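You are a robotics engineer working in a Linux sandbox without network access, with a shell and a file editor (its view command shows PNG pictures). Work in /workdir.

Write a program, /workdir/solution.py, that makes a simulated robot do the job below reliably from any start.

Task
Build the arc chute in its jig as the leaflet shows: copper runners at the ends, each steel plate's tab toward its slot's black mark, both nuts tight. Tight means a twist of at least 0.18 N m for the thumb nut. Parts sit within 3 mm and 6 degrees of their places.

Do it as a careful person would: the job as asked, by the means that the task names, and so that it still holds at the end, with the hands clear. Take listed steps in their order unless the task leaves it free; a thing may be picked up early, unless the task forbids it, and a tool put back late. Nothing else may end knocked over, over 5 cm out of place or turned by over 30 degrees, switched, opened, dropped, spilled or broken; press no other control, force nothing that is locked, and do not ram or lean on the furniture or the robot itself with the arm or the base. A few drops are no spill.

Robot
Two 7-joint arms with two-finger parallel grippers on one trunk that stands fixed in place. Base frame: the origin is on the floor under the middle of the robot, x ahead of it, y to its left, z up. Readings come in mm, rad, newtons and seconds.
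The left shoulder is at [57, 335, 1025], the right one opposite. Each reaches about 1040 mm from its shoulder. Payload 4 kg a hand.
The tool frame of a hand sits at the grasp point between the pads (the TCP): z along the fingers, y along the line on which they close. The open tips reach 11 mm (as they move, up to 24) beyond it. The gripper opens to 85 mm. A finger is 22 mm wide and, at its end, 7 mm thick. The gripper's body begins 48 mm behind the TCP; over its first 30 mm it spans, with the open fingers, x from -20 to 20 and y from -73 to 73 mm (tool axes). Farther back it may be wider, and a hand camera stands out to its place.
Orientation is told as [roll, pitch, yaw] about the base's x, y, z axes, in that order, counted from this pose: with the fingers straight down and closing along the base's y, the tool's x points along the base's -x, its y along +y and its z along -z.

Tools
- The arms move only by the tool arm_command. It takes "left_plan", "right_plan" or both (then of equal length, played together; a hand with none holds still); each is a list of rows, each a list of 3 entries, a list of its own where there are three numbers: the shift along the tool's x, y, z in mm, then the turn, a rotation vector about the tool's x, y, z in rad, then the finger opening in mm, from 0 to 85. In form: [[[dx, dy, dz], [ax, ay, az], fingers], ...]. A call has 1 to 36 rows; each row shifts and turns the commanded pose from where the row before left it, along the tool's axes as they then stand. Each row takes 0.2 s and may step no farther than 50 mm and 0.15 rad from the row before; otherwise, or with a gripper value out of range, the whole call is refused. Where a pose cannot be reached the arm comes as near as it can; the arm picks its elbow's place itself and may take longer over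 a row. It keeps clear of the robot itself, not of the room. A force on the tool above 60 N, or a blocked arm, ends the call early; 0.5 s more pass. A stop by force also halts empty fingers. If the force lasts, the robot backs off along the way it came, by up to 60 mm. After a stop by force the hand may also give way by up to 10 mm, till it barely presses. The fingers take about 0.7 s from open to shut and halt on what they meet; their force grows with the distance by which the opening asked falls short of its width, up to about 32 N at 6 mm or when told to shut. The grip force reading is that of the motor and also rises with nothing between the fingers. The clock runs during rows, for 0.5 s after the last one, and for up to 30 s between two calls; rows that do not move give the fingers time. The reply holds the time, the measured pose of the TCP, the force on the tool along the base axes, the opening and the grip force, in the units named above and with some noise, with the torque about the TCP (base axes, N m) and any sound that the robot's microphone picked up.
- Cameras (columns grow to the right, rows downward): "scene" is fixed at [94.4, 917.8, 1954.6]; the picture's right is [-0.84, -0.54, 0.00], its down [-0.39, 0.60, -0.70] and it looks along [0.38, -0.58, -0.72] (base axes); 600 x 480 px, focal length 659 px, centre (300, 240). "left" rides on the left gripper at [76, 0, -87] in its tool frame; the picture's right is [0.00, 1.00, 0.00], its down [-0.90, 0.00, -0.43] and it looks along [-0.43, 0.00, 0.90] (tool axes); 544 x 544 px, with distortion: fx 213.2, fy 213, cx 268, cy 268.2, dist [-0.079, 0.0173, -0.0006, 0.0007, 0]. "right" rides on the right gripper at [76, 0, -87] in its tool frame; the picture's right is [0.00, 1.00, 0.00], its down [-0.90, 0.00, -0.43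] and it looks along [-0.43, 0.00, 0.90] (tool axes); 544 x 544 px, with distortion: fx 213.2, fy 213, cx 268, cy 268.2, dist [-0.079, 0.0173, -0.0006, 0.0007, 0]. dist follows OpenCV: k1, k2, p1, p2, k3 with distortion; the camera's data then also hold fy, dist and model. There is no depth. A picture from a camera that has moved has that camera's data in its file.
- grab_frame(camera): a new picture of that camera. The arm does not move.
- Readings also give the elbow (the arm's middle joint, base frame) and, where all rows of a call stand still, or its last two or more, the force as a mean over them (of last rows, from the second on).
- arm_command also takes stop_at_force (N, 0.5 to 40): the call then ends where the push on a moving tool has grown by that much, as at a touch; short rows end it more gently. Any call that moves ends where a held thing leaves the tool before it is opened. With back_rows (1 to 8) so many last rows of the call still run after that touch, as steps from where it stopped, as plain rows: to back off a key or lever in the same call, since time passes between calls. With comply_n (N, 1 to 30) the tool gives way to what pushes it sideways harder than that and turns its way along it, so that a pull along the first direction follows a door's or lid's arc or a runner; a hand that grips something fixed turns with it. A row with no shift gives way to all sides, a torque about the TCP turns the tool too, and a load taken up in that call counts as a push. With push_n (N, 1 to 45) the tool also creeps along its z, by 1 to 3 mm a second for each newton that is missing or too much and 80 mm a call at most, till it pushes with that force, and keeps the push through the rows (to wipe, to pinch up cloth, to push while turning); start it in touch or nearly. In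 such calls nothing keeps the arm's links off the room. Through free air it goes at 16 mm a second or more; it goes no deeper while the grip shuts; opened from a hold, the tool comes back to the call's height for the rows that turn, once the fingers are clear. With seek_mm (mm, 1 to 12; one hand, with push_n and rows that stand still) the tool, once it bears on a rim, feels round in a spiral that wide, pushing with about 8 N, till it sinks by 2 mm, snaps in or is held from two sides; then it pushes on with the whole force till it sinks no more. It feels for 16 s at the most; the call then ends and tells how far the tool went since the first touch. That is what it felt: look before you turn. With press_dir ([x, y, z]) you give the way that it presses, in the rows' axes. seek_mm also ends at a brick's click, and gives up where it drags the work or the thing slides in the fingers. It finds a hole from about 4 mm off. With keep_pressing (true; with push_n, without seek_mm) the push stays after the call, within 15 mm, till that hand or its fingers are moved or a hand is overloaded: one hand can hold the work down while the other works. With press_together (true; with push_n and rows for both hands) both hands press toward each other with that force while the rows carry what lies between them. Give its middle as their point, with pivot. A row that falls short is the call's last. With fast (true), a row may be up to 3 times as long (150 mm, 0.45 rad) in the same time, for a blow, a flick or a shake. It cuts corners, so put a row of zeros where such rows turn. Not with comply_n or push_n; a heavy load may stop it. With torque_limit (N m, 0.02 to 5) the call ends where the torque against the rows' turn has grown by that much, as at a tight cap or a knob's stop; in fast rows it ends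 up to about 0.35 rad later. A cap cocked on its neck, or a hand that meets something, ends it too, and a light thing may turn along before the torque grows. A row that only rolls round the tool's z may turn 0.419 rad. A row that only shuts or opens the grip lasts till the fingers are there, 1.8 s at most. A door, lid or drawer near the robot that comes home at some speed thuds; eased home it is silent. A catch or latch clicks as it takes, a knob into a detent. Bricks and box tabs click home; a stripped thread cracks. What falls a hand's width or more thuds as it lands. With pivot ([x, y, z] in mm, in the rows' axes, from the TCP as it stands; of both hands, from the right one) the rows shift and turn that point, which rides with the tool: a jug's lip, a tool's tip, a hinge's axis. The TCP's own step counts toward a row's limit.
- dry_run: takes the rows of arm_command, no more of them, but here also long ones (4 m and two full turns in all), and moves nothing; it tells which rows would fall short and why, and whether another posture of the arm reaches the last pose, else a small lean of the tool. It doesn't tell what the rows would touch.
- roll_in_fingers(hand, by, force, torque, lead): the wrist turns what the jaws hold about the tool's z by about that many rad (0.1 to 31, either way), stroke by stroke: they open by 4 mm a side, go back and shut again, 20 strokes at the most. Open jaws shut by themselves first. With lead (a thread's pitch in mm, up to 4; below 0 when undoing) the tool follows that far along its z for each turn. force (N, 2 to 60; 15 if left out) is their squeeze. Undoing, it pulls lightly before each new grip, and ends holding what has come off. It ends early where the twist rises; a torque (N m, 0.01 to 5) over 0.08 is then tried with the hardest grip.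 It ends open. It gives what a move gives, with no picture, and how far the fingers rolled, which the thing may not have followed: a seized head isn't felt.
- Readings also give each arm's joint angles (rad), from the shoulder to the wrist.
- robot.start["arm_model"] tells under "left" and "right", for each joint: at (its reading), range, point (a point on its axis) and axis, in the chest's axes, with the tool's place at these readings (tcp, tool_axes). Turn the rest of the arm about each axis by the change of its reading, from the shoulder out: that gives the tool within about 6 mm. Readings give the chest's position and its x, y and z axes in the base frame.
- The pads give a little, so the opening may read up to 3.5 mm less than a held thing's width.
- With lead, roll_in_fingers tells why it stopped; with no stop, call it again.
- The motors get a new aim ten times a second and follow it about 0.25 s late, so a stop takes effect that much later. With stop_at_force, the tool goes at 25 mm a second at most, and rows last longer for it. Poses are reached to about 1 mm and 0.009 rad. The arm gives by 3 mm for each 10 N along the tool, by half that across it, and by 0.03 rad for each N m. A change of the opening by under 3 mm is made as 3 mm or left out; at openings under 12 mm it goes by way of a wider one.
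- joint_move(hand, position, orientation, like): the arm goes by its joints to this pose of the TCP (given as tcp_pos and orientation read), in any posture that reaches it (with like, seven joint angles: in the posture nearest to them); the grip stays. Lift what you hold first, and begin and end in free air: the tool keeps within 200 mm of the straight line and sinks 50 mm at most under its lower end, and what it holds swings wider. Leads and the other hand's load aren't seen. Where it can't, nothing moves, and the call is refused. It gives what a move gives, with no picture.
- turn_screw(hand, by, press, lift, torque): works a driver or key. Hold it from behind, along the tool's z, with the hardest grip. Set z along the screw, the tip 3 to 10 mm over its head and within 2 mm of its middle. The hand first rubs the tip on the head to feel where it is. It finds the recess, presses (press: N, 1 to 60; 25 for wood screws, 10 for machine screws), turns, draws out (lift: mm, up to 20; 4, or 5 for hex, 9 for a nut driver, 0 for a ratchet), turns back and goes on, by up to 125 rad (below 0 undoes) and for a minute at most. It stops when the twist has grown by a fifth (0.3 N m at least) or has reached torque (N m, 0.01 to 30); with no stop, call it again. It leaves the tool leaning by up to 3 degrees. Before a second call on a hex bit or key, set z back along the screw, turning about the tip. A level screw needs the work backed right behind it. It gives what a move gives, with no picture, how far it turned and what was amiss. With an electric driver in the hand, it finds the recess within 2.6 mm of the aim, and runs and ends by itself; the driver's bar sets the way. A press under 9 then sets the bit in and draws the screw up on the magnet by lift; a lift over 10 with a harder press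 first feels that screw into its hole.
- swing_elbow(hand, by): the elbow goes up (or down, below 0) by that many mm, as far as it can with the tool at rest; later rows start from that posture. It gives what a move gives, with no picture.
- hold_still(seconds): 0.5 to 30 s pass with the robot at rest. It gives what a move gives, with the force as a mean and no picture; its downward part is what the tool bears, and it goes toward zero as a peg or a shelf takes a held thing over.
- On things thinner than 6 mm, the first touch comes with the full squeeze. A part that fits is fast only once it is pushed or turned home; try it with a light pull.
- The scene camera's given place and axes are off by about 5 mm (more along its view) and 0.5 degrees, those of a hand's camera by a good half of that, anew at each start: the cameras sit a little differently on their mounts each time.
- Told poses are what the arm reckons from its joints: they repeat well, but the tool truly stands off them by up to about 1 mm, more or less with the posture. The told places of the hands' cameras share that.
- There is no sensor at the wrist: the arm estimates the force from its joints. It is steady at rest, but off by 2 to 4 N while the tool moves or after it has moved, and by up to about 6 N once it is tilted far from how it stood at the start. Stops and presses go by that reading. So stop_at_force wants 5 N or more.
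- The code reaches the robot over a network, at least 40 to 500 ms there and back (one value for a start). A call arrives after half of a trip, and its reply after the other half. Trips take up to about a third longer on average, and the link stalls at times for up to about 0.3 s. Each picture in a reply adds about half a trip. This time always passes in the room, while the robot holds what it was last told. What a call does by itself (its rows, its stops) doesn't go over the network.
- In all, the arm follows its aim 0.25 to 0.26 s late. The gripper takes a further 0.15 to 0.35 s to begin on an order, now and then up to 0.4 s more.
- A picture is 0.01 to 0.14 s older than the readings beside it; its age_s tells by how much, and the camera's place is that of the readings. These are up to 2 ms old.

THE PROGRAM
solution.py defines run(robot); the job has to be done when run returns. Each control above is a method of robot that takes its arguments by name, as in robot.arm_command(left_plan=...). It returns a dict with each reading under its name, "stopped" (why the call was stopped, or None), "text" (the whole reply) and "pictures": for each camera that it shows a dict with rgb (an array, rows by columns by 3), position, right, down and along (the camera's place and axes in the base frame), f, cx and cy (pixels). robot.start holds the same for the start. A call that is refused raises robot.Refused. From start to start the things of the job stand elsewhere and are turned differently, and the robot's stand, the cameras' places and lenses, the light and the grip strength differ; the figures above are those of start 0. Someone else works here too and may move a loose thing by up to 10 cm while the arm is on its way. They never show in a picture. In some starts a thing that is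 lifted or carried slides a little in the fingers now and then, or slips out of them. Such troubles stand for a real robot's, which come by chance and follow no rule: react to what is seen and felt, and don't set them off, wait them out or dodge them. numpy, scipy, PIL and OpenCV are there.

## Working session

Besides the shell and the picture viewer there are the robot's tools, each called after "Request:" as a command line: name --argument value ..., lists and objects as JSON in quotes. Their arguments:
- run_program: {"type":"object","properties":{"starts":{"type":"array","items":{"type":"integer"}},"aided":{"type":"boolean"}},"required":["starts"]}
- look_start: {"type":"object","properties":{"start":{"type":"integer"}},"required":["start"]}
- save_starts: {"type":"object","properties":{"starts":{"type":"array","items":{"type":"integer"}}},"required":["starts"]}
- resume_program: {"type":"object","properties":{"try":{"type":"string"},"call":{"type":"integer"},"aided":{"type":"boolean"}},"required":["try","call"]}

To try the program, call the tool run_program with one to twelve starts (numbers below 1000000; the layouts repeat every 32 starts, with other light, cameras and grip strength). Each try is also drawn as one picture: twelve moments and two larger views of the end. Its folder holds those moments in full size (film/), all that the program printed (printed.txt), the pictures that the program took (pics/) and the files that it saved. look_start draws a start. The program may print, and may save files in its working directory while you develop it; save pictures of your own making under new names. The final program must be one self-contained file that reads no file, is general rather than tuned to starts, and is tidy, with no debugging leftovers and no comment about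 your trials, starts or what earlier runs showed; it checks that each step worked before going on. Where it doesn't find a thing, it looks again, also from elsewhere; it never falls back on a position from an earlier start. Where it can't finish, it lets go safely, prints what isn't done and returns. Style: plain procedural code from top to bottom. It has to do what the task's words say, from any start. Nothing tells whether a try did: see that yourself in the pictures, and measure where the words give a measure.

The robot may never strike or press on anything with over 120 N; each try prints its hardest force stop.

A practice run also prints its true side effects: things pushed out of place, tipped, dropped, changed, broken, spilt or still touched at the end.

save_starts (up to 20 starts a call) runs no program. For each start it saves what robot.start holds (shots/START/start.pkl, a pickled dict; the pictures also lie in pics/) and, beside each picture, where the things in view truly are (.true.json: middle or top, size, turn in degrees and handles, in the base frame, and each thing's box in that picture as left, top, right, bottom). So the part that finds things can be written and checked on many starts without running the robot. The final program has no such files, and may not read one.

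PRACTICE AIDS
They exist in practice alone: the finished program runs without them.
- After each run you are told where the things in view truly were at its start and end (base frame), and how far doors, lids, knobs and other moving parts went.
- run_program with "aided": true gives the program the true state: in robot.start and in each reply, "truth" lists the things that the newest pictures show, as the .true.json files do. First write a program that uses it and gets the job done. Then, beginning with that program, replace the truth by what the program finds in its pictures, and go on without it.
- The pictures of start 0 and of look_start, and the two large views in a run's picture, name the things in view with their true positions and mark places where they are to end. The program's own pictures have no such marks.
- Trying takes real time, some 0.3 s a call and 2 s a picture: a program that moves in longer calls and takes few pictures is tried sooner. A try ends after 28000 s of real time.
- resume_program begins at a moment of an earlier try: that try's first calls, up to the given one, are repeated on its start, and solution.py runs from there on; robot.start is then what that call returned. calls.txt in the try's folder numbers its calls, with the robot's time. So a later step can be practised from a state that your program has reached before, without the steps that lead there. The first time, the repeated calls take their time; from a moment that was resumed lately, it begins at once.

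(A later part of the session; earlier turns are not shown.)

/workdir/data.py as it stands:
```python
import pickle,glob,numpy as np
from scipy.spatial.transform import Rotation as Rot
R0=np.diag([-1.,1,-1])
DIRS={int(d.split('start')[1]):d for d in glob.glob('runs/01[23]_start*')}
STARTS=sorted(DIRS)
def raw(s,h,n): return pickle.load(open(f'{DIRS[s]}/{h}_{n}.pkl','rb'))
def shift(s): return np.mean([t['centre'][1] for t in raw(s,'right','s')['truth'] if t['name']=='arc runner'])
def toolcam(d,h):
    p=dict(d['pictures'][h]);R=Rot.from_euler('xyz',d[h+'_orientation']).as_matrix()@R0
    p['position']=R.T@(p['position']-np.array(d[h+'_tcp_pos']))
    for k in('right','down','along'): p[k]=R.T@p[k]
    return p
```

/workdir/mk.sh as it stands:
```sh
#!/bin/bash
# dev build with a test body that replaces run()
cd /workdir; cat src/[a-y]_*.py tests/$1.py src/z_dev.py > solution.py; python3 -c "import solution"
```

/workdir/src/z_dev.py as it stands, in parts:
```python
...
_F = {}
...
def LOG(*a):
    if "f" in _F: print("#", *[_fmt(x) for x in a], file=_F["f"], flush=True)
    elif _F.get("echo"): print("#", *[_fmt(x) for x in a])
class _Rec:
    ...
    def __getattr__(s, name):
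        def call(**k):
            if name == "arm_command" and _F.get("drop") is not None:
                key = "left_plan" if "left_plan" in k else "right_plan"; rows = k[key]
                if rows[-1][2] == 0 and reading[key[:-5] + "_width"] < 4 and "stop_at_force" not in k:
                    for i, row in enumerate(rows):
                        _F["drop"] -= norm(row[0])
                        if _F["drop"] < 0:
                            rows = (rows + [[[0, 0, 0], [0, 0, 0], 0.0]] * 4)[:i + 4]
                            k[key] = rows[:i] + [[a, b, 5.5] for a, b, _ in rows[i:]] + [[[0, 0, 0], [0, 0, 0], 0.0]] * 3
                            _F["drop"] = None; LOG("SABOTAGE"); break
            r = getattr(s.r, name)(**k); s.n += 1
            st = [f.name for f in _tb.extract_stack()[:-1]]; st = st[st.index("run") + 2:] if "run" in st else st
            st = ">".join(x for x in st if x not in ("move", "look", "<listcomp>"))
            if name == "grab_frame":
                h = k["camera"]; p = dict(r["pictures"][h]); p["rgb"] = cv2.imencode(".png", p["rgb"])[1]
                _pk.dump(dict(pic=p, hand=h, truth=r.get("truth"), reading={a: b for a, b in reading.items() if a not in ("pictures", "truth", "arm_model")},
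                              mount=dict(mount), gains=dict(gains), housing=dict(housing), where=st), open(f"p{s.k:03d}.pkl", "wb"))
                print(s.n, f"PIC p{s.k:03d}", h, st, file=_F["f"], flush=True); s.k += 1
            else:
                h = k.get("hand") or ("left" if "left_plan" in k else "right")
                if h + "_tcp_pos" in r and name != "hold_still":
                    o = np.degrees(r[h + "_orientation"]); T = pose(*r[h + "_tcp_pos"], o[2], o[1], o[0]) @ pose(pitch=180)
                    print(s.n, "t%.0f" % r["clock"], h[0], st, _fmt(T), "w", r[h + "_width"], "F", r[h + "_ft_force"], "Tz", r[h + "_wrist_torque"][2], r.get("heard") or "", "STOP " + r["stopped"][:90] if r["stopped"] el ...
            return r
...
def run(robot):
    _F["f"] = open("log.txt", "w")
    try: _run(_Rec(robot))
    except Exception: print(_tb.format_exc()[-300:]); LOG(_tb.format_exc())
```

Request:
run_program --starts '[1,2,3,5,8,10,12,16,19,26,27,29]' --aided true

```text
start 1: the program ran to its end; ended at 123 s after 49 calls; force stops 0; side effects: none; picture: runs/019_start1/film.png
truly, at the start (base frame, mm): arc runner middle [750.0, 395.0, 784.0], turned -90.0 degrees; splitter plate middle [750.0, 373.0, 784.0], turned -90.0 degrees; splitter plate middle [750.0, 351.0, 784.0], turned -90.0 degrees; splitter plate middle [750.0, 331.0, 784.0], turned -90.0 degrees; splitter plate middle [750.0, 309.0, 784.0], turned -90.0 degrees; splitter plate middle [750.0, 287.0, 784.0], turned -90.0 degrees; splitter plate middle [750.0, 265.0, 784.0], turned -90.0 degrees; splitter plate middle [750.0, -163.0, 784.0], turned -90.0 degrees; splitter plate middle [750.0, -185.0, 784.0], turned -90.0 degrees; splitter plate middle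 [750.0, -207.0, 784.0], turned -90.0 degrees; splitter plate middle [750.0, -231.0, 784.0], turned -90.0 degrees; splitter plate middle [750.0, -251.0, 784.0], turned -90.0 degrees; splitter plate middle [750.0, -275.0, 784.0], turned -90.0 degrees; arc runner middle [750.0, -295.0, 784.0], turned -90.0 degrees; chute hood middle [603.0, 260.0, 759.0], turned 65.0 degrees; flame filter middle [624.0, -269.0, 744.0], turned -90.0 degrees
truly, at the end (base frame, mm): arc runner middle [750.0, 395.0, 784.0], turned -90.0 degrees; splitter plate middle [750.0, 373.0, 784.0], turned -90.0 degrees; splitter plate middle [750.0, 351.0, 784.0], turned -90.0 degrees; splitter plate middle [750.0, 331.0, 784.0], turned -90.0 degrees; splitter plate middle [750.0, 309.0, 784.0], turned -90.0 degrees; splitter plate middle [799.0, 285.0, 765.0], turned -92.0 degrees; splitter plate middle [725.0, 105.0, 791.0], turned 90.0 degrees; splitter plate middle [750.0, -163.0, 784.0], turned -90.0 degrees; splitter plate middle [750.0, -185.0, 784.0], turned -90.0 degrees; splitter plate middle [750.0, -207.0, 784.0], turned -90.0 degrees; splitter plate middle [750.0, -231.0, 784.0], turned -90.0 degrees; splitter plate middle [750.0, -251.0, 784.0], turned -90.0 degrees; splitter plate middle [750.0, -275.0, 784.0], turned -90.0 degrees; chute hood middle [603.0, 260.0, 759.0], turned 65.0 degrees; flame filter middle [624.0, -269.0, 744.0], turned -90.0 degrees; vent grille middle [562.0, 17.0, 746.0], turned 110.0 degrees
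line 883, in run
    reach_for(robot, hand, raised(aim[hand], 40), width=8)
    ~~~~~~~~~^^^^^^^^^^^^^^^^^^^^^^^^^^^^^^^^^^^^^^^^^^^^^
  File "solution.py", line 449, in reach_for
    raise Unfinished(f"the {hand} arm fell short of its aim")
<run_path>.Unfinished: the left arm fell short of its aim

start 2: the program ran to its end; ended at 215 s after 90 calls; force stops 0; side effects: none; picture: runs/019_start2/film.png
truly, at the start (base frame, mm): arc runner middle [750.0, 345.0, 784.0], turned -90.0 degrees; splitter plate middle [750.0, 323.0, 784.0], turned -90.0 degrees; splitter plate middle [750.0, 301.0, 784.0], turned -90.0 degrees; splitter plate middle [750.0, 281.0, 784.0], turned -90.0 degrees; splitter plate middle [750.0, 259.0, 784.0], turned -90.0 degrees; splitter plate middle [750.0, 237.0, 784.0], turned -90.0 degrees; splitter plate middle [750.0, 215.0, 784.0], turned -90.0 degrees; splitter plate middle [750.0, -213.0, 784.0], turned -90.0 degrees; splitter plate middle [750.0, -235.0, 784.0], turned -90.0 degrees; splitter plate middle [750.0, -257.0, 784.0], turned -90.0 degrees; splitter plate middle [750.0, -281.0, 784.0], turned -90.0 degrees; splitter plate middle [750.0, -301.0, 784.0], turned -90.0 degrees; splitter plate middle [750.0, -325.0, 784.0], turned -90.0 degrees; arc runner middle [750.0, -345.0, 784.0], turned -90.0 degrees; chute hood middle [670.0, 531.0, 759.0], turned 157.0 degrees; flame filter middle [608.0, -116.0, 744.0], turned -112.0 degrees
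truly, at the end (base frame, mm): arc runner middle [750.0, 345.0, 784.0], turned -90.0 degrees; splitter plate middle [750.0, 323.0, 784.0], turned -90.0 degrees; splitter plate middle [753.0, 304.0, 784.0], turned -90.0 degrees; splitter plate middle [701.0, 301.0, 754.0], turned -180.0 degrees; splitter plate middle [725.0, 35.0, 791.0], turned 90.0 degrees; splitter plate middle [726.0, 46.0, 791.0], turned 90.0 degrees; splitter plate middle [725.0, 55.0, 791.0], turned 90.0 degrees; splitter plate middle [750.0, -213.0, 784.0], turned -90.0 degrees; splitter plate middle [750.0, -235.0, 784.0], turned -90.0 degrees; splitter plate middle [750.0, -257.0, 784.0], turned -90.0 degrees; splitter plate middle [750.0, -281.0, 784.0], turned -90.0 degrees; chute hood middle [670.0, 531.0, 759.0], turned 157.0 degrees; flame filter middle [608.0, -116.0, 744.0], turned -112.0 degrees; vent grille middle [586.0, 127.0, 746.0], turned 84.0 degrees; thumb nut middle [619.0, 330.0, 748.0], turned -13.0 degrees; thumb nut middle [645.0, -369.0, 748.0], turned 69.0 degrees
line 883, in run
    reach_for(robot, hand, raised(aim[hand], 40), width=8)
    ~~~~~~~~~^^^^^^^^^^^^^^^^^^^^^^^^^^^^^^^^^^^^^^^^^^^^^
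  File "solution.py", line 449, in reach_for
    raise Unfinished(f"the {hand} arm fell short of its aim")
<run_path>.Unfinished: the left arm fell short of its aim

start 3: the program ran to its end; ended at 178 s after 79 calls; force stops 0; side effects: none; picture: runs/019_start3/film.png
truly, at the start (base frame, mm): arc runner middle [750.0, 345.0, 784.0], turned -90.0 degrees; splitter plate middle [750.0, 323.0, 784.0], turned -90.0 degrees; splitter plate middle [750.0, 301.0, 784.0], turned -90.0 degrees; splitter plate middle [750.0, 281.0, 784.0], turned -90.0 degrees; splitter plate middle [750.0, 259.0, 784.0], turned -90.0 degrees; splitter plate middle [750.0, 237.0, 784.0], turned -90.0 degrees; splitter plate middle [750.0, 215.0, 784.0], turned -90.0 degrees; splitter plate middle [750.0, -213.0, 784.0], turned -90.0 degrees; splitter plate middle [750.0, -235.0, 784.0], turned -90.0 degrees; splitter plate middle [750.0, -257.0, 784.0], turned -90.0 degrees; splitter plate middle [750.0, -281.0, 784.0], turned -90.0 degrees; splitter plate middle [750.0, -301.0, 784.0], turned -90.0 degrees; splitter plate middle [750.0, -325.0, 784.0], turned -90.0 degrees; arc runner middle [750.0, -345.0, 784.0], turned -90.0 degrees; chute hood middle [595.0, 368.0, 759.0], turned 155.0 degrees; flame filter middle [648.0, -235.0, 744.0], turned -87.0 degrees
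truly, at the end (base frame, mm): arc runner middle [750.0, 345.0, 784.0], turned -90.0 degrees; splitter plate middle [750.0, 323.0, 784.0], turned -90.0 degrees; splitter plate middle [750.0, 303.0, 784.0], turned -90.0 degrees; splitter plate middle [686.0, 279.0, 764.0], turned -89.0 degrees; splitter plate middle [725.0, 35.0, 791.0], turned -90.0 degrees; splitter plate middle [725.0, 45.0, 791.0], turned 90.0 degrees; splitter plate middle [725.0, 54.0, 791.0], turned -90.0 degrees; splitter plate middle [750.0, -213.0, 784.0], turned -90.0 degrees; splitter plate middle [750.0, -235.0, 784.0], turned -90.0 degrees; splitter plate middle [750.0, -257.0, 784.0], turned -90.0 degrees; splitter plate middle [750.0, -281.0, 784.0], turned -90.0 degrees; chute hood middle [595.0, 368.0, 759.0], turned 155.0 degrees; flame filter middle [648.0, -235.0, 744.0], turned -87.0 degrees; vent grille middle [604.0, 128.0, 746.0], turned -101.0 degrees; thumb nut middle [591.0, 509.0, 748.0], turned 48.0 degrees; thumb nut middle [570.0, -328.0, 748.0], turned 134.0 degrees
line 883, in run
    reach_for(robot, hand, raised(aim[hand], 40), width=8)
    ~~~~~~~~~^^^^^^^^^^^^^^^^^^^^^^^^^^^^^^^^^^^^^^^^^^^^^
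  File "solution.py", line 449, in reach_for
    raise Unfinished(f"the {hand} arm fell short of its aim")
<run_path>.Unfinished: the left arm fell short of its aim

start 5: the program ran to its end; ended at 134 s after 53 calls; force stops 0; side effects: none; picture: runs/019_start5/film.png
truly, at the start (base frame, mm): arc runner middle [750.0, 345.0, 784.0], turned -90.0 degrees; splitter plate middle [750.0, 323.0, 784.0], turned -90.0 degrees; splitter plate middle [750.0, 301.0, 784.0], turned -90.0 degrees; splitter plate middle [750.0, 281.0, 784.0], turned -90.0 degrees; splitter plate middle [750.0, 259.0, 784.0], turned -90.0 degrees; splitter plate middle [750.0, 237.0, 784.0], turned -90.0 degrees; splitter plate middle [750.0, 215.0, 784.0], turned -90.0 degrees; splitter plate middle [750.0, -213.0, 784.0], turned -90.0 degrees; splitter plate middle [750.0, -235.0, 784.0], turned -90.0 degrees; splitter plate middle [750.0, -257.0, 784.0], turned -90.0 degrees; splitter plate middle [750.0, -281.0, 784.0], turned -90.0 degrees; splitter plate middle [750.0, -301.0, 784.0], turned -90.0 degrees; splitter plate middle [750.0, -325.0, 784.0], turned -90.0 degrees; arc runner middle [750.0, -345.0, 784.0], turned -90.0 degrees; chute hood middle [593.0, 238.0, 759.0], turned 32.0 degrees; flame filter middle [551.0, -319.0, 744.0], turned -77.0 degrees
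truly, at the end (base frame, mm): arc runner middle [750.0, 345.0, 784.0], turned -90.0 degrees; splitter plate middle [750.0, 323.0, 784.0], turned -90.0 degrees; splitter plate middle [750.0, 301.0, 784.0], turned -90.0 degrees; splitter plate middle [750.0, 281.0, 784.0], turned -90.0 degrees; splitter plate middle [750.0, 259.0, 784.0], turned -90.0 degrees; splitter plate middle [665.0, 113.0, 745.0], turned 180.0 degrees; splitter plate middle [808.0, 213.0, 764.0], turned -91.0 degrees; splitter plate middle [750.0, -213.0, 784.0], turned -90.0 degrees; splitter plate middle [750.0, -235.0, 784.0], turned -90.0 degrees; splitter plate middle [750.0, -257.0, 784.0], turned -90.0 degrees; splitter plate middle [750.0, -281.0, 784.0], turned -90.0 degrees; splitter plate middle [750.0, -301.0, 784.0], turned -90.0 degrees; splitter plate middle [750.0, -325.0, 784.0], turned -90.0 degrees; arc runner middle [750.0, -345.0, 784.0], turned -90.0 degrees; chute hood middle [593.0, 238.0, 759.0], turned 32.0 degrees; flame filter middle [551.0, -319.0, 744.0], turned -77.0 degrees
line 883, in run
    reach_for(robot, hand, raised(aim[hand], 40), width=8)
    ~~~~~~~~~^^^^^^^^^^^^^^^^^^^^^^^^^^^^^^^^^^^^^^^^^^^^^
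  File "solution.py", line 449, in reach_for
    raise Unfinished(f"the {hand} arm fell short of its aim")
<run_path>.Unfinished: the left arm fell short of its aim

start 8: the program ran to its end; ended at 190 s after 71 calls; force stops 0; side effects: none; picture: runs/019_start8/film.png
truly, at the start (base frame, mm): arc runner middle [750.0, 345.0, 784.0], turned -90.0 degrees; splitter plate middle [750.0, 323.0, 784.0], turned -90.0 degrees; splitter plate middle [750.0, 301.0, 784.0], turned -90.0 degrees; splitter plate middle [750.0, 281.0, 784.0], turned -90.0 degrees; splitter plate middle [750.0, 259.0, 784.0], turned -90.0 degrees; splitter plate middle [750.0, 237.0, 784.0], turned -90.0 degrees; splitter plate middle [750.0, 215.0, 784.0], turned -90.0 degrees; splitter plate middle [750.0, -213.0, 784.0], turned -90.0 degrees; splitter plate middle [750.0, -235.0, 784.0], turned -90.0 degrees; splitter plate middle [750.0, -257.0, 784.0], turned -90.0 degrees; splitter plate middle [750.0, -281.0, 784.0], turned -90.0 degrees; splitter plate middle [750.0, -301.0, 784.0], turned -90.0 degrees; splitter plate middle [750.0, -325.0, 784.0], turned -90.0 degrees; arc runner middle [750.0, -345.0, 784.0], turned -90.0 degrees; chute hood middle [651.0, 320.0, 759.0], turned -72.0 degrees; flame filter middle [608.0, -430.0, 744.0], turned -52.0 degrees
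truly, at the end (base frame, mm): arc runner middle [750.0, 345.0, 784.0], turned -90.0 degrees; splitter plate middle [750.0, 323.0, 784.0], turned -90.0 degrees; splitter plate middle [750.0, 301.0, 784.0], turned -90.0 degrees; splitter plate middle [750.0, 281.0, 784.0], turned -90.0 degrees; splitter plate middle [750.0, 259.0, 784.0], turned -90.0 degrees; splitter plate middle [601.0, 142.0, 741.0], turned -46.0 degrees; splitter plate middle [696.0, 215.0, 764.0], turned -91.0 degrees; splitter plate middle [611.0, -213.0, 770.0], turned -91.0 degrees; splitter plate middle [750.0, -237.0, 784.0], turned -90.0 degrees; splitter plate middle [750.0, -257.0, 784.0], turned -90.0 degrees; splitter plate middle [750.0, -281.0, 784.0], turned -90.0 degrees; splitter plate middle [750.0, -301.0, 784.0], turned -90.0 degrees; splitter plate middle [750.0, -325.0, 784.0], turned -90.0 degrees; arc runner middle [750.0, -345.0, 784.0], turned -90.0 degrees; chute hood middle [651.0, 320.0, 759.0], turned -72.0 degrees; flame filter middle [608.0, -430.0, 744.0], turned -52.0 degrees
ine 883, in run
    reach_for(robot, hand, raised(aim[hand], 40), width=8)
    ~~~~~~~~~^^^^^^^^^^^^^^^^^^^^^^^^^^^^^^^^^^^^^^^^^^^^^
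  File "solution.py", line 449, in reach_for
    raise Unfinished(f"the {hand} arm fell short of its aim")
<run_path>.Unfinished: the right arm fell short of its aim

start 10: the program ran to its end; ended at 81 s after 31 calls; force stops 0; side effects: none; picture: runs/019_start10/film.png
truly, at the start (base frame, mm): arc runner middle [750.0, 395.0, 784.0], turned -90.0 degrees; splitter plate middle [750.0, 373.0, 784.0], turned -90.0 degrees; splitter plate middle [750.0, 351.0, 784.0], turned -90.0 degrees; splitter plate middle [750.0, 331.0, 784.0], turned -90.0 degrees; splitter plate middle [750.0, 309.0, 784.0], turned -90.0 degrees; splitter plate middle [750.0, 287.0, 784.0], turned -90.0 degrees; splitter plate middle [750.0, 265.0, 784.0], turned -90.0 degrees; splitter plate middle [750.0, -163.0, 784.0], turned -90.0 degrees; splitter plate middle [750.0, -185.0, 784.0], turned -90.0 degrees; splitter plate middle [750.0, -207.0, 784.0], turned -90.0 degrees; splitter plate middle [750.0, -231.0, 784.0], turned -90.0 degrees; splitter plate middle [750.0, -251.0, 784.0], turned -90.0 degrees; splitter plate middle [750.0, -275.0, 784.0], turned -90.0 degrees; arc runner middle [750.0, -295.0, 784.0], turned -90.0 degrees; chute hood middle [599.0, 283.0, 759.0], turned -51.0 degrees; flame filter middle [529.0, -216.0, 744.0], turned 101.0 degrees
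truly, at the end (base frame, mm): arc runner middle [750.0, 395.0, 784.0], turned -90.0 degrees; splitter plate middle [750.0, 373.0, 784.0], turned -90.0 degrees; splitter plate middle [750.0, 351.0, 784.0], turned -90.0 degrees; splitter plate middle [750.0, 331.0, 784.0], turned -90.0 degrees; splitter plate middle [750.0, 309.0, 784.0], turned -90.0 degrees; splitter plate middle [755.0, 284.0, 784.0], turned -90.0 degrees; splitter plate middle [703.0, 282.0, 754.0], turned 127.0 degrees; splitter plate middle [750.0, -163.0, 784.0], turned -90.0 degrees; splitter plate middle [750.0, -185.0, 784.0], turned -90.0 degrees; splitter plate middle [750.0, -207.0, 784.0], turned -90.0 degrees; splitter plate middle [750.0, -231.0, 784.0], turned -90.0 degrees; splitter plate middle [750.0, -251.0, 784.0], turned -90.0 degrees; splitter plate middle [750.0, -275.0, 784.0], turned -90.0 degrees; arc runner middle [750.0, -295.0, 784.0], turned -90.0 degrees; chute hood middle [599.0, 283.0, 759.0], turned -51.0 degrees; flame filter middle [529.0, -216.0, 744.0], turned 101.0 degrees
line 883, in run
    reach_for(robot, hand, raised(aim[hand], 40), width=8)
    ~~~~~~~~~^^^^^^^^^^^^^^^^^^^^^^^^^^^^^^^^^^^^^^^^^^^^^
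  File "solution.py", line 449, in reach_for
    raise Unfinished(f"the {hand} arm fell short of its aim")
<run_path>.Unfinished: the left arm fell short of its aim

start 12: the program ran to its end; ended at 198 s after 81 calls; force stops 0; side effects: none; picture: runs/019_start12/film.png
truly, at the start (base frame, mm): arc runner middle [750.0, 295.0, 784.0], turned -90.0 degrees; splitter plate middle [750.0, 273.0, 784.0], turned -90.0 degrees; splitter plate middle [750.0, 251.0, 784.0], turned -90.0 degrees; splitter plate middle [750.0, 231.0, 784.0], turned -90.0 degrees; splitter plate middle [750.0, 209.0, 784.0], turned -90.0 degrees; splitter plate middle [750.0, 187.0, 784.0], turned -90.0 degrees; splitter plate middle [750.0, 165.0, 784.0], turned -90.0 degrees; splitter plate middle [750.0, -263.0, 784.0], turned -90.0 degrees; splitter plate middle [750.0, -285.0, 784.0], turned -90.0 degrees; splitter plate middle [750.0, -307.0, 784.0], turned -90.0 degrees; splitter plate middle [750.0, -331.0, 784.0], turned -90.0 degrees; splitter plate middle [750.0, -351.0, 784.0], turned -90.0 degrees; splitter plate middle [750.0, -375.0, 784.0], turned -90.0 degrees; arc runner middle [750.0, -395.0, 784.0], turned -90.0 degrees; chute hood middle [610.0, 221.0, 759.0], turned 84.0 degrees; flame filter middle [592.0, -328.0, 744.0], turned 134.0 degrees
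truly, at the end (base frame, mm): arc runner middle [750.0, 295.0, 784.0], turned -90.0 degrees; splitter plate middle [750.0, 273.0, 784.0], turned -90.0 degrees; splitter plate middle [750.0, 250.0, 784.0], turned -90.0 degrees; splitter plate middle [691.0, 221.0, 764.0], turned -77.0 degrees; splitter plate middle [725.0, -15.0, 791.0], turned -90.0 degrees; splitter plate middle [725.0, -5.0, 791.0], turned 90.0 degrees; splitter plate middle [725.0, 6.0, 791.0], turned 90.0 degrees; splitter plate middle [750.0, -263.0, 784.0], turned -90.0 degrees; splitter plate middle [750.0, -285.0, 784.0], turned -90.0 degrees; splitter plate middle [750.0, -307.0, 784.0], turned -90.0 degrees; splitter plate middle [750.0, -331.0, 784.0], turned -90.0 degrees; chute hood middle [610.0, 221.0, 759.0], turned 84.0 degrees; flame filter middle [592.0, -328.0, 744.0], turned 134.0 degrees; vent grille middle [618.0, -88.0, 746.0], turned 70.0 degrees; thumb nut middle [790.0, 355.0, 748.0], turned -117.0 degrees; thumb nut middle [569.0, -561.0, 748.0], turned 27.0 degrees
line 883, in run
    reach_for(robot, hand, raised(aim[hand], 40), width=8)
    ~~~~~~~~~^^^^^^^^^^^^^^^^^^^^^^^^^^^^^^^^^^^^^^^^^^^^^
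  File "solution.py", line 449, in reach_for
    raise Unfinished(f"the {hand} arm fell short of its aim")
<run_path>.Unfinished: the left arm fell short of its aim

start 16: the program ran to its end; ended at 84 s after 32 calls; force stops 0; side effects: none; picture: runs/019_start16/film.png
truly, at the start (base frame, mm): arc runner middle [750.0, 295.0, 784.0], turned -90.0 degrees; splitter plate middle [750.0, 273.0, 784.0], turned -90.0 degrees; splitter plate middle [750.0, 251.0, 784.0], turned -90.0 degrees; splitter plate middle [750.0, 231.0, 784.0], turned -90.0 degrees; splitter plate middle [750.0, 209.0, 784.0], turned -90.0 degrees; splitter plate middle [750.0, 187.0, 784.0], turned -90.0 degrees; splitter plate middle [750.0, 165.0, 784.0], turned -90.0 degrees; splitter plate middle [750.0, -263.0, 784.0], turned -90.0 degrees; splitter plate middle [750.0, -285.0, 784.0], turned -90.0 degrees; splitter plate middle [750.0, -307.0, 784.0], turned -90.0 degrees; splitter plate middle [750.0, -331.0, 784.0], turned -90.0 degrees; splitter plate middle [750.0, -351.0, 784.0], turned -90.0 degrees; splitter plate middle [750.0, -375.0, 784.0], turned -90.0 degrees; arc runner middle [750.0, -395.0, 784.0], turned -90.0 degrees; chute hood middle [586.0, 170.0, 759.0], turned 172.0 degrees; flame filter middle [558.0, -386.0, 744.0], turned -111.0 degrees
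truly, at the end (base frame, mm): arc runner middle [750.0, 295.0, 784.0], turned -90.0 degrees; splitter plate middle [750.0, 273.0, 784.0], turned -90.0 degrees; splitter plate middle [750.0, 251.0, 784.0], turned -90.0 degrees; splitter plate middle [750.0, 231.0, 784.0], turned -90.0 degrees; splitter plate middle [750.0, 209.0, 784.0], turned -90.0 degrees; splitter plate middle [750.0, 188.0, 784.0], turned -90.0 degrees; splitter plate middle [728.0, 144.0, 753.0], turned -114.0 degrees; splitter plate middle [750.0, -263.0, 784.0], turned -90.0 degrees; splitter plate middle [750.0, -285.0, 784.0], turned -90.0 degrees; splitter plate middle [750.0, -307.0, 784.0], turned -90.0 degrees; splitter plate middle [750.0, -375.0, 784.0], turned -90.0 degrees; arc runner middle [750.0, -395.0, 784.0], turned -90.0 degrees; chute hood middle [586.0, 170.0, 759.0], turned 172.0 degrees; flame filter middle [558.0, -386.0, 744.0], turned -111.0 degrees; vent grille middle [602.0, -114.0, 746.0], turned -96.0 degrees; thumb nut middle [626.0, 440.0, 748.0], turned 92.0 degrees
line 883, in run
    reach_for(robot, hand, raised(aim[hand], 40), width=8)
    ~~~~~~~~~^^^^^^^^^^^^^^^^^^^^^^^^^^^^^^^^^^^^^^^^^^^^^
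  File "solution.py", line 449, in reach_for
    raise Unfinished(f"the {hand} arm fell short of its aim")
<run_path>.Unfinished: the left arm fell short of its aim

start 19: the program ran to its end; ended at 102 s after 43 calls; force stops 0; side effects: none; picture: runs/019_start19/film.png
truly, at the start (base frame, mm): arc runner middle [750.0, 345.0, 784.0], turned -90.0 degrees; splitter plate middle [750.0, 323.0, 784.0], turned -90.0 degrees; splitter plate middle [750.0, 301.0, 784.0], turned -90.0 degrees; splitter plate middle [750.0, 281.0, 784.0], turned -90.0 degrees; splitter plate middle [750.0, 259.0, 784.0], turned -90.0 degrees; splitter plate middle [750.0, 237.0, 784.0], turned -90.0 degrees; splitter plate middle [750.0, 215.0, 784.0], turned -90.0 degrees; splitter plate middle [750.0, -213.0, 784.0], turned -90.0 degrees; splitter plate middle [750.0, -235.0, 784.0], turned -90.0 degrees; splitter plate middle [750.0, -257.0, 784.0], turned -90.0 degrees; splitter plate middle [750.0, -281.0, 784.0], turned -90.0 degrees; splitter plate middle [750.0, -301.0, 784.0], turned -90.0 degrees; splitter plate middle [750.0, -325.0, 784.0], turned -90.0 degrees; arc runner middle [750.0, -345.0, 784.0], turned -90.0 degrees; chute hood middle [728.0, 483.0, 759.0], turned 152.0 degrees; flame filter middle [607.0, -279.0, 744.0], turned -44.0 degrees
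truly, at the end (base frame, mm): arc runner middle [750.0, 345.0, 784.0], turned -90.0 degrees; splitter plate middle [750.0, 323.0, 784.0], turned -90.0 degrees; splitter plate middle [750.0, 301.0, 784.0], turned -90.0 degrees; splitter plate middle [750.0, 281.0, 784.0], turned -90.0 degrees; splitter plate middle [750.0, 259.0, 784.0], turned -90.0 degrees; splitter plate middle [685.0, 266.0, 744.0], turned -178.0 degrees; splitter plate middle [726.0, 56.0, 791.0], turned -90.0 degrees; splitter plate middle [750.0, -213.0, 784.0], turned -90.0 degrees; splitter plate middle [750.0, -235.0, 784.0], turned -90.0 degrees; splitter plate middle [750.0, -257.0, 784.0], turned -90.0 degrees; splitter plate middle [750.0, -281.0, 784.0], turned -90.0 degrees; arc runner middle [750.0, -345.0, 784.0], turned -90.0 degrees; chute hood middle [728.0, 483.0, 759.0], turned 152.0 degrees; flame filter middle [607.0, -279.0, 744.0], turned -44.0 degrees; vent grille middle [569.0, -73.0, 746.0], turned -50.0 degrees; thumb nut middle [586.0, 432.0, 748.0], turned 95.0 degrees
line 883, in run
    reach_for(robot, hand, raised(aim[hand], 40), width=8)
    ~~~~~~~~~^^^^^^^^^^^^^^^^^^^^^^^^^^^^^^^^^^^^^^^^^^^^^
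  File "solution.py", line 449, in reach_for
    raise Unfinished(f"the {hand} arm fell short of its aim")
<run_path>.Unfinished: the left arm fell short of its aim

start 26: the program ran to its end; ended at 139 s after 57 calls; force stops 0; side effects: none; picture: runs/019_start26/film.png
truly, at the start (base frame, mm): arc runner middle [750.0, 345.0, 784.0], turned -90.0 degrees; splitter plate middle [750.0, 323.0, 784.0], turned -90.0 degrees; splitter plate middle [750.0, 301.0, 784.0], turned -90.0 degrees; splitter plate middle [750.0, 281.0, 784.0], turned -90.0 degrees; splitter plate middle [750.0, 259.0, 784.0], turned -90.0 degrees; splitter plate middle [750.0, 237.0, 784.0], turned -90.0 degrees; splitter plate middle [750.0, 215.0, 784.0], turned -90.0 degrees; splitter plate middle [750.0, -213.0, 784.0], turned -90.0 degrees; splitter plate middle [750.0, -235.0, 784.0], turned -90.0 degrees; splitter plate middle [750.0, -257.0, 784.0], turned -90.0 degrees; splitter plate middle [750.0, -281.0, 784.0], turned -90.0 degrees; splitter plate middle [750.0, -301.0, 784.0], turned -90.0 degrees; splitter plate middle [750.0, -325.0, 784.0], turned -90.0 degrees; arc runner middle [750.0, -345.0, 784.0], turned -90.0 degrees; chute hood middle [549.0, 235.0, 759.0], turned 101.0 degrees; flame filter middle [600.0, -201.0, 744.0], turned 25.0 degrees
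truly, at the end (base frame, mm): arc runner middle [750.0, 345.0, 784.0], turned -90.0 degrees; splitter plate middle [750.0, 323.0, 784.0], turned -90.0 degrees; splitter plate middle [750.0, 301.0, 784.0], turned -90.0 degrees; splitter plate middle [750.0, 281.0, 784.0], turned -90.0 degrees; splitter plate middle [806.0, 258.0, 764.0], turned -90.0 degrees; splitter plate middle [725.0, 45.0, 791.0], turned -90.0 degrees; splitter plate middle [725.0, 56.0, 791.0], turned -90.0 degrees; splitter plate middle [750.0, -213.0, 784.0], turned -90.0 degrees; splitter plate middle [750.0, -235.0, 784.0], turned -90.0 degrees; splitter plate middle [750.0, -257.0, 784.0], turned -90.0 degrees; splitter plate middle [750.0, -281.0, 784.0], turned -90.0 degrees; splitter plate middle [750.0, -301.0, 784.0], turned -90.0 degrees; splitter plate middle [750.0, -325.0, 784.0], turned -90.0 degrees; arc runner middle [750.0, -345.0, 784.0], turned -90.0 degrees; chute hood middle [549.0, 235.0, 759.0], turned 101.0 degrees; flame filter middle [600.0, -201.0, 744.0], turned 25.0 degrees
line 883, in run
    reach_for(robot, hand, raised(aim[hand], 40), width=8)
    ~~~~~~~~~^^^^^^^^^^^^^^^^^^^^^^^^^^^^^^^^^^^^^^^^^^^^^
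  File "solution.py", line 449, in reach_for
    raise Unfinished(f"the {hand} arm fell short of its aim")
<run_path>.Unfinished: the left arm fell short of its aim

start 27: the program ran to its end; ended at 87 s after 31 calls; force stops 0; side effects: none; picture: runs/019_start27/film.png
truly, at the start (base frame, mm): arc runner middle [750.0, 295.0, 784.0], turned -90.0 degrees; splitter plate middle [750.0, 273.0, 784.0], turned -90.0 degrees; splitter plate middle [750.0, 251.0, 784.0], turned -90.0 degrees; splitter plate middle [750.0, 231.0, 784.0], turned -90.0 degrees; splitter plate middle [750.0, 209.0, 784.0], turned -90.0 degrees; splitter plate middle [750.0, 187.0, 784.0], turned -90.0 degrees; splitter plate middle [750.0, 165.0, 784.0], turned -90.0 degrees; splitter plate middle [750.0, -263.0, 784.0], turned -90.0 degrees; splitter plate middle [750.0, -285.0, 784.0], turned -90.0 degrees; splitter plate middle [750.0, -307.0, 784.0], turned -90.0 degrees; splitter plate middle [750.0, -331.0, 784.0], turned -90.0 degrees; splitter plate middle [750.0, -351.0, 784.0], turned -90.0 degrees; splitter plate middle [750.0, -375.0, 784.0], turned -90.0 degrees; arc runner middle [750.0, -395.0, 784.0], turned -90.0 degrees; chute hood middle [601.0, 138.0, 759.0], turned -97.0 degrees; flame filter middle [579.0, -428.0, 744.0], turned 130.0 degrees
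truly, at the end (base frame, mm): arc runner middle [750.0, 295.0, 784.0], turned -90.0 degrees; splitter plate middle [750.0, 273.0, 784.0], turned -90.0 degrees; splitter plate middle [750.0, 251.0, 784.0], turned -90.0 degrees; splitter plate middle [750.0, 231.0, 784.0], turned -90.0 degrees; splitter plate middle [750.0, 209.0, 784.0], turned -90.0 degrees; splitter plate middle [750.0, 187.0, 784.0], turned -90.0 degrees; splitter plate middle [681.0, 199.0, 743.0], turned -167.0 degrees; splitter plate middle [750.0, -263.0, 784.0], turned -90.0 degrees; splitter plate middle [750.0, -285.0, 784.0], turned -90.0 degrees; splitter plate middle [750.0, -307.0, 784.0], turned -90.0 degrees; splitter plate middle [750.0, -331.0, 784.0], turned -90.0 degrees; splitter plate middle [750.0, -351.0, 784.0], turned -90.0 degrees; chute hood middle [601.0, 138.0, 759.0], turned -97.0 degrees; flame filter middle [579.0, -428.0, 744.0], turned 130.0 degrees; vent grille middle [581.0, -113.0, 746.0], turned 32.0 degrees; thumb nut middle [628.0, 300.0, 748.0], turned -11.0 degrees
line 883, in run
    reach_for(robot, hand, raised(aim[hand], 40), width=8)
    ~~~~~~~~~^^^^^^^^^^^^^^^^^^^^^^^^^^^^^^^^^^^^^^^^^^^^^
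  File "solution.py", line 449, in reach_for
    raise Unfinished(f"the {hand} arm fell short of its aim")
<run_path>.Unfinished: the left arm fell short of its aim

start 29: the program ran to its end; ended at 325 s after 138 calls; force stops 0; side effects: none; picture: runs/019_start29/film.png
truly, at the start (base frame, mm): arc runner middle [750.0, 345.0, 784.0], turned -90.0 degrees; splitter plate middle [750.0, 323.0, 784.0], turned -90.0 degrees; splitter plate middle [750.0, 301.0, 784.0], turned -90.0 degrees; splitter plate middle [750.0, 281.0, 784.0], turned -90.0 degrees; splitter plate middle [750.0, 259.0, 784.0], turned -90.0 degrees; splitter plate middle [750.0, 237.0, 784.0], turned -90.0 degrees; splitter plate middle [750.0, 215.0, 784.0], turned -90.0 degrees; splitter plate middle [750.0, -213.0, 784.0], turned -90.0 degrees; splitter plate middle [750.0, -235.0, 784.0], turned -90.0 degrees; splitter plate middle [750.0, -257.0, 784.0], turned -90.0 degrees; splitter plate middle [750.0, -281.0, 784.0], turned -90.0 degrees; splitter plate middle [750.0, -301.0, 784.0], turned -90.0 degrees; splitter plate middle [750.0, -325.0, 784.0], turned -90.0 degrees; arc runner middle [750.0, -345.0, 784.0], turned -90.0 degrees; chute hood middle [833.0, 451.0, 759.0], turned 158.0 degrees; flame filter middle [640.0, -538.0, 744.0], turned 38.0 degrees
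truly, at the end (base frame, mm): splitter plate middle [750.0, 322.0, 784.0], turned -90.0 degrees; splitter plate middle [633.0, 172.0, 741.0], turned -19.0 degrees; splitter plate middle [750.0, 278.0, 784.0], turned -90.0 degrees; splitter plate middle [725.0, 35.0, 791.0], turned 90.0 degrees; splitter plate middle [726.0, 46.0, 791.0], turned 90.0 degrees; splitter plate middle [725.0, 56.0, 791.0], turned 90.0 degrees; splitter plate middle [725.0, -55.0, 791.0], turned -90.0 degrees; splitter plate middle [701.0, -236.0, 765.0], turned -90.0 degrees; splitter plate middle [750.0, -259.0, 784.0], turned -90.0 degrees; splitter plate middle [750.0, -281.0, 784.0], turned -90.0 degrees; splitter plate middle [750.0, -301.0, 784.0], turned -90.0 degrees; splitter plate middle [750.0, -325.0, 784.0], turned -90.0 degrees; arc runner middle [750.0, -345.0, 784.0], turned -90.0 degrees; chute hood middle [833.0, 451.0, 759.0], turned 158.0 degrees; flame filter middle [640.0, -538.0, 744.0], turned 38.0 degrees; vent grille middle [549.0, -223.0, 746.0], turned 81.0 degrees
ine 883, in run
    reach_for(robot, hand, raised(aim[hand], 40), width=8)
    ~~~~~~~~~^^^^^^^^^^^^^^^^^^^^^^^^^^^^^^^^^^^^^^^^^^^^^
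  File "solution.py", line 449, in reach_for
    raise Unfinished(f"the {hand} arm fell short of its aim")
<run_path>.Unfinished: the right arm fell short of its aim
```

```bash
cd /workdir; python3 - <<'E'
def sub(f,a,b):
    s=open(f).read(); assert a in s,(f,a); open(f,'w').write(s.replace(a,b))
f='src/z_dev.py'
sub(f,'''            if name == "arm_command" and _F.get("drop")''','''            fake = False
            if name == "arm_command" and _F.get("drop")''')
sub(f,'''LOG("SABOTAGE"); break
            r = getattr(s.r, name)(**k); s.n += 1
''','''LOG("SABOTAGE"); fake = True; break
            r = getattr(s.r, name)(**k); s.n += 1
            if fake: r["stopped"] = "the held thing left the tool (dev)"
''')
sub(f,'print(_tb.format_exc()[-300:]);','print(_tb.format_exc()[-100:]);')
E
./mk.sh drops; grep -h "^# measure" runs/019*/log.txt | cut -d'[' -f3- | cut -d'<' -f1 | tr '\n' ';' | cut -c1-900; echo; grep -h "STOP" runs/019*/log.txt | grep -v "turn_plate <" | cut -c1-100 | head -20; grep -h "^# refine" runs/019*/log.txt | awk '{printf "%s ", $NF}'
```

```text
1.87 -0.92 0.12] 0.88 ;0.63 -1.28 0.74] 0.77 ;0.96 -1.05 0.21] 0.78 ;0.19 1.02 -0.32] 0.90 ;1.08 0.02 -0.28] 0.92 ;0.93 0.23 -0.02] 0.81 ;1.80 0.27 0.11] 0.77 ;-0.66 -0.22 -0.38] 0.86 ;0.76 -0.35 0.05] 0.95 ;1.06 -0.27 -0.12] 0.96 ;0.28 0.97 -0.26] 0.92 ;1.88 0.62 -0.14] 0.90 ;1.32 0.79 -0.27] 0.89 ;0.64 -0.16 -0.22] 0.96 ;0.92 0.20 -0.33] 0.81 ;0.16 -1.20 -0.08] 0.86 ;0.85 0.58 -0.19] 0.87 ;-0.72 -1.73 -4.23] 0.82 ;

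76 t189 l take_plate <755.3 229.8 842.0 | 0.1 -30.2 -179.8> w 14.7 F [-0.3, 0.5, 2.6] Tz 0.17  STOP 
74 t183 l insert_plate <709.2 35.9 850.2 | -179.5 30.5 -179.6> w 2.5 F [0.3, 0.1, 4.5] Tz 0.17  STOP
81 t198 l take_plate <754.5 281.3 842.7 | 0.0 -30.2 -179.6> w 14.1 F [-0.3, 0.6, 1.3] Tz -0.03  STOP
98 t236 l take_plate <754.7 302.6 842.7 | -0.0 -30.1 -179.9> w 14.1 F [-1.1, 0.0, 2.6] Tz 0.3  STOP 
120 t292 r take_plate <754.7 -212.8 841.7 | 0.2 -30.2 179.9> w 14.1 F [0.4, -1.1, 1.9] Tz 0.02  STOP
63 t150 l insert_plate <728.7 34.9 873.5 | 0.2 -29.9 180.0> w 2.5 F [-0.5, 2.0, 1.6] Tz -0.09  STOP 
1.00 1.00 1.00 1.00 1.00 1.00 1.00 1.00 1.00 1.00 1.00 1.00 1.00 1.00 1.00 1.00 1.00 1.00 1.00 1.00 1.00 1.00 1.00 1.00 
```

Request:
run_program --starts '[10]' --aided true

```text
start 10: the program ran to its end; ended at 342 s after 150 calls; force stops 0; side effects: none; picture: runs/020_start10/film.png
truly, at the start (base frame, mm): arc runner middle [750.0, 395.0, 784.0], turned -90.0 degrees; splitter plate middle [750.0, 373.0, 784.0], turned -90.0 degrees; splitter plate middle [750.0, 351.0, 784.0], turned -90.0 degrees; splitter plate middle [750.0, 331.0, 784.0], turned -90.0 degrees; splitter plate middle [750.0, 309.0, 784.0], turned -90.0 degrees; splitter plate middle [750.0, 287.0, 784.0], turned -90.0 degrees; splitter plate middle [750.0, 265.0, 784.0], turned -90.0 degrees; splitter plate middle [750.0, -163.0, 784.0], turned -90.0 degrees; splitter plate middle [750.0, -185.0, 784.0], turned -90.0 degrees; splitter plate middle [750.0, -207.0, 784.0], turned -90.0 degrees; splitter plate middle [750.0, -231.0, 784.0], turned -90.0 degrees; splitter plate middle [750.0, -251.0, 784.0], turned -90.0 degrees; splitter plate middle [750.0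, -275.0, 784.0], turned -90.0 degrees; arc runner middle [750.0, -295.0, 784.0], turned -90.0 degrees; chute hood middle [599.0, 283.0, 759.0], turned -51.0 degrees; flame filter middle [529.0, -216.0, 744.0], turned 101.0 degrees
truly, at the end (base frame, mm): splitter plate middle [750.0, 351.0, 784.0], turned -90.0 degrees; splitter plate middle [750.0, 331.0, 784.0], turned -90.0 degrees; splitter plate middle [750.0, 309.0, 784.0], turned -90.0 degrees; splitter plate middle [749.0, 286.0, 784.0], turned -90.0 degrees; splitter plate middle [793.0, 263.0, 765.0], turned -92.0 degrees; splitter plate middle [641.0, -40.0, 741.0], turned -131.0 degrees; splitter plate middle [724.0, 5.0, 791.0], turned -90.0 degrees; splitter plate middle [725.0, 15.0, 791.0], turned 90.0 degrees; splitter plate middle [733.0, -230.0, 767.0], turned -90.0 degrees; splitter plate middle [690.0, -149.0, 744.0], turned -180.0 degrees; splitter plate middle [750.0, -275.0, 784.0], turned -90.0 degrees; arc runner middle [750.0, -295.0, 784.0], turned -90.0 degrees; chute hood middle [599.0, 283.0, 759.0], turned -51.0 degrees; flame filter middle [529.0, -216.0, 744.0], turned 101.0 degrees; vent grille middle [555.0, 52.0, 746.0], turned -80.0 degrees; thumb nut middle [869.0, 456.0, 748.0], turned 155.0 degrees
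```

```bash
cd /workdir; f=$(grep -l "63 t150 l insert_plate <728.7" runs/019*/log.txt); echo $f; grep -B7 -A9 "63 t150 l insert_plate <728.7" $f | sed 's/ Tz.*//' | cut -c1-130; grep "^# stock" $f | cut -c1-110;  python3 - <<'E'
from dev import *
import cv2,re
ims=[]
L=open('runs/020_start10/log.txt').read()
ks=[int(k) for k in re.findall(r'PIC p(\d+) \w+ \n',L)]
print(ks, re.findall(r'LOST.*',L))
E
```

```text
runs/019_start3/log.txt
57 t139 l take_plate <753.3 257.9 824.0 | 0.1 -30.2 -179.9> w 13.9 F [0.3, 0.4, 1.8]
58 t141 l take_plate>grip <753.5 257.9 824.4 | 0.1 -30.2 180.0> w 2.5 F [0.3, 0.3, 1.7]
59 t142 l take_plate>reach_for <753.9 257.3 854.5 | 0.1 -30.2 180.0> w 2.5 F [0.0, 1.9, 0.3]
60 t146 l insert_plate>carry_plate>travel>reach_for <659.7 -0.2 881.5 | 0.1 -30.1 179.8> w 2.5 F [-0.7, 1.3, 0.3]
61 PIC p016 right insert_plate
# measure [0.00 0 0] 5.75 [0.85 0.58 -0.19] 0.87 <656.3 0.1 802.6 | -0.2 -0.1 -0.2>
62 t148 l insert_plate>reach_for <728.7 34.9 881.2 | 0.2 -29.9 179.9> w 2.5 F [0.4, 1.1, 0.8]
63 t150 l insert_plate <728.7 34.9 873.5 | 0.2 -29.9 180.0> w 2.5 F [-0.5, 2.0, 1.6]
64 t152 l insert_plate>carry_plate>travel>reach_for <658.5 -0.1 880.9 | 0.2 -29.9 180.0> w 2.5 F [-0.8, 1.6, 1.5]
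65 PIC p017 right insert_plate
# measure [-1.50 -2 -4] 5.76 [-0.72 -1.73 -4.23] 0.82 <659.1 0.4 799.8 | 0.0 -4.1 -0.0>
66 t154 l insert_plate>reach_for <730.3 36.1 882.6 | 0.1 -25.8 -179.9> w 2.5 F [0.1, 1.4, -0.1]
67 t157 l insert_plate <730.6 35.3 849.9 | 0.1 -25.9 -179.9> w 2.5 F [0.2, 0.5, 0.8]
68 t159 l insert_plate>grip <730.8 35.5 850.2 | 0.1 -25.9 -179.9> w 5.9 F [0.3, 1.1, 1.4]
69 t161 l insert_plate>reach_for <730.7 35.7 910.1 | 0.2 -25.9 180.0> w 5.9 F [-0.5, 1.2, 0.7]
70 PIC p018 right 
71 t163 l grip <730.9 35.5 910.2 | 0.1 -25.9 -179.9> w 70.4 F [-0.7, 1.7, 0.6]
# stock left <749.1 280.5 740.0 | -0.1 0.0 0.0> <725.2 0.2 740.0 | -0.0 0.0 0.0> [1 1 1 1 1 1 0]
# stock right <749.0 -280.4 740.0 | 0.1 0.0 0.0> <725.2 -0.0 740.0 | -0.1 0.0 0.0> [1 1 1 1 1 1 0]
[10, 11, 12, 13, 14, 15, 16, 17, 18, 19, 20, 21, 22, 23, 24, 26, 27, 29, 30, 31, 32, 33, 34, 35, 36, 37, 38, 39, 40] ['LOST 1 <753.8 264.1 855.2 | -0.0 -30.1 -179.8>', 'LOST 1 <753.8 286.5 856.3 | -0.2 -30.1 -179.9>', 'LOST 1 <645.1 -23.4 881.6 | -0.3 -29.8 179.8>', 'LOST 1 <644.8 -199.3 896.9 | -0.2 -29.7 -179.9>', 'LOST 1 <645.4 -84.6 882.6 | -0.2 -29.9 180.0>']
```

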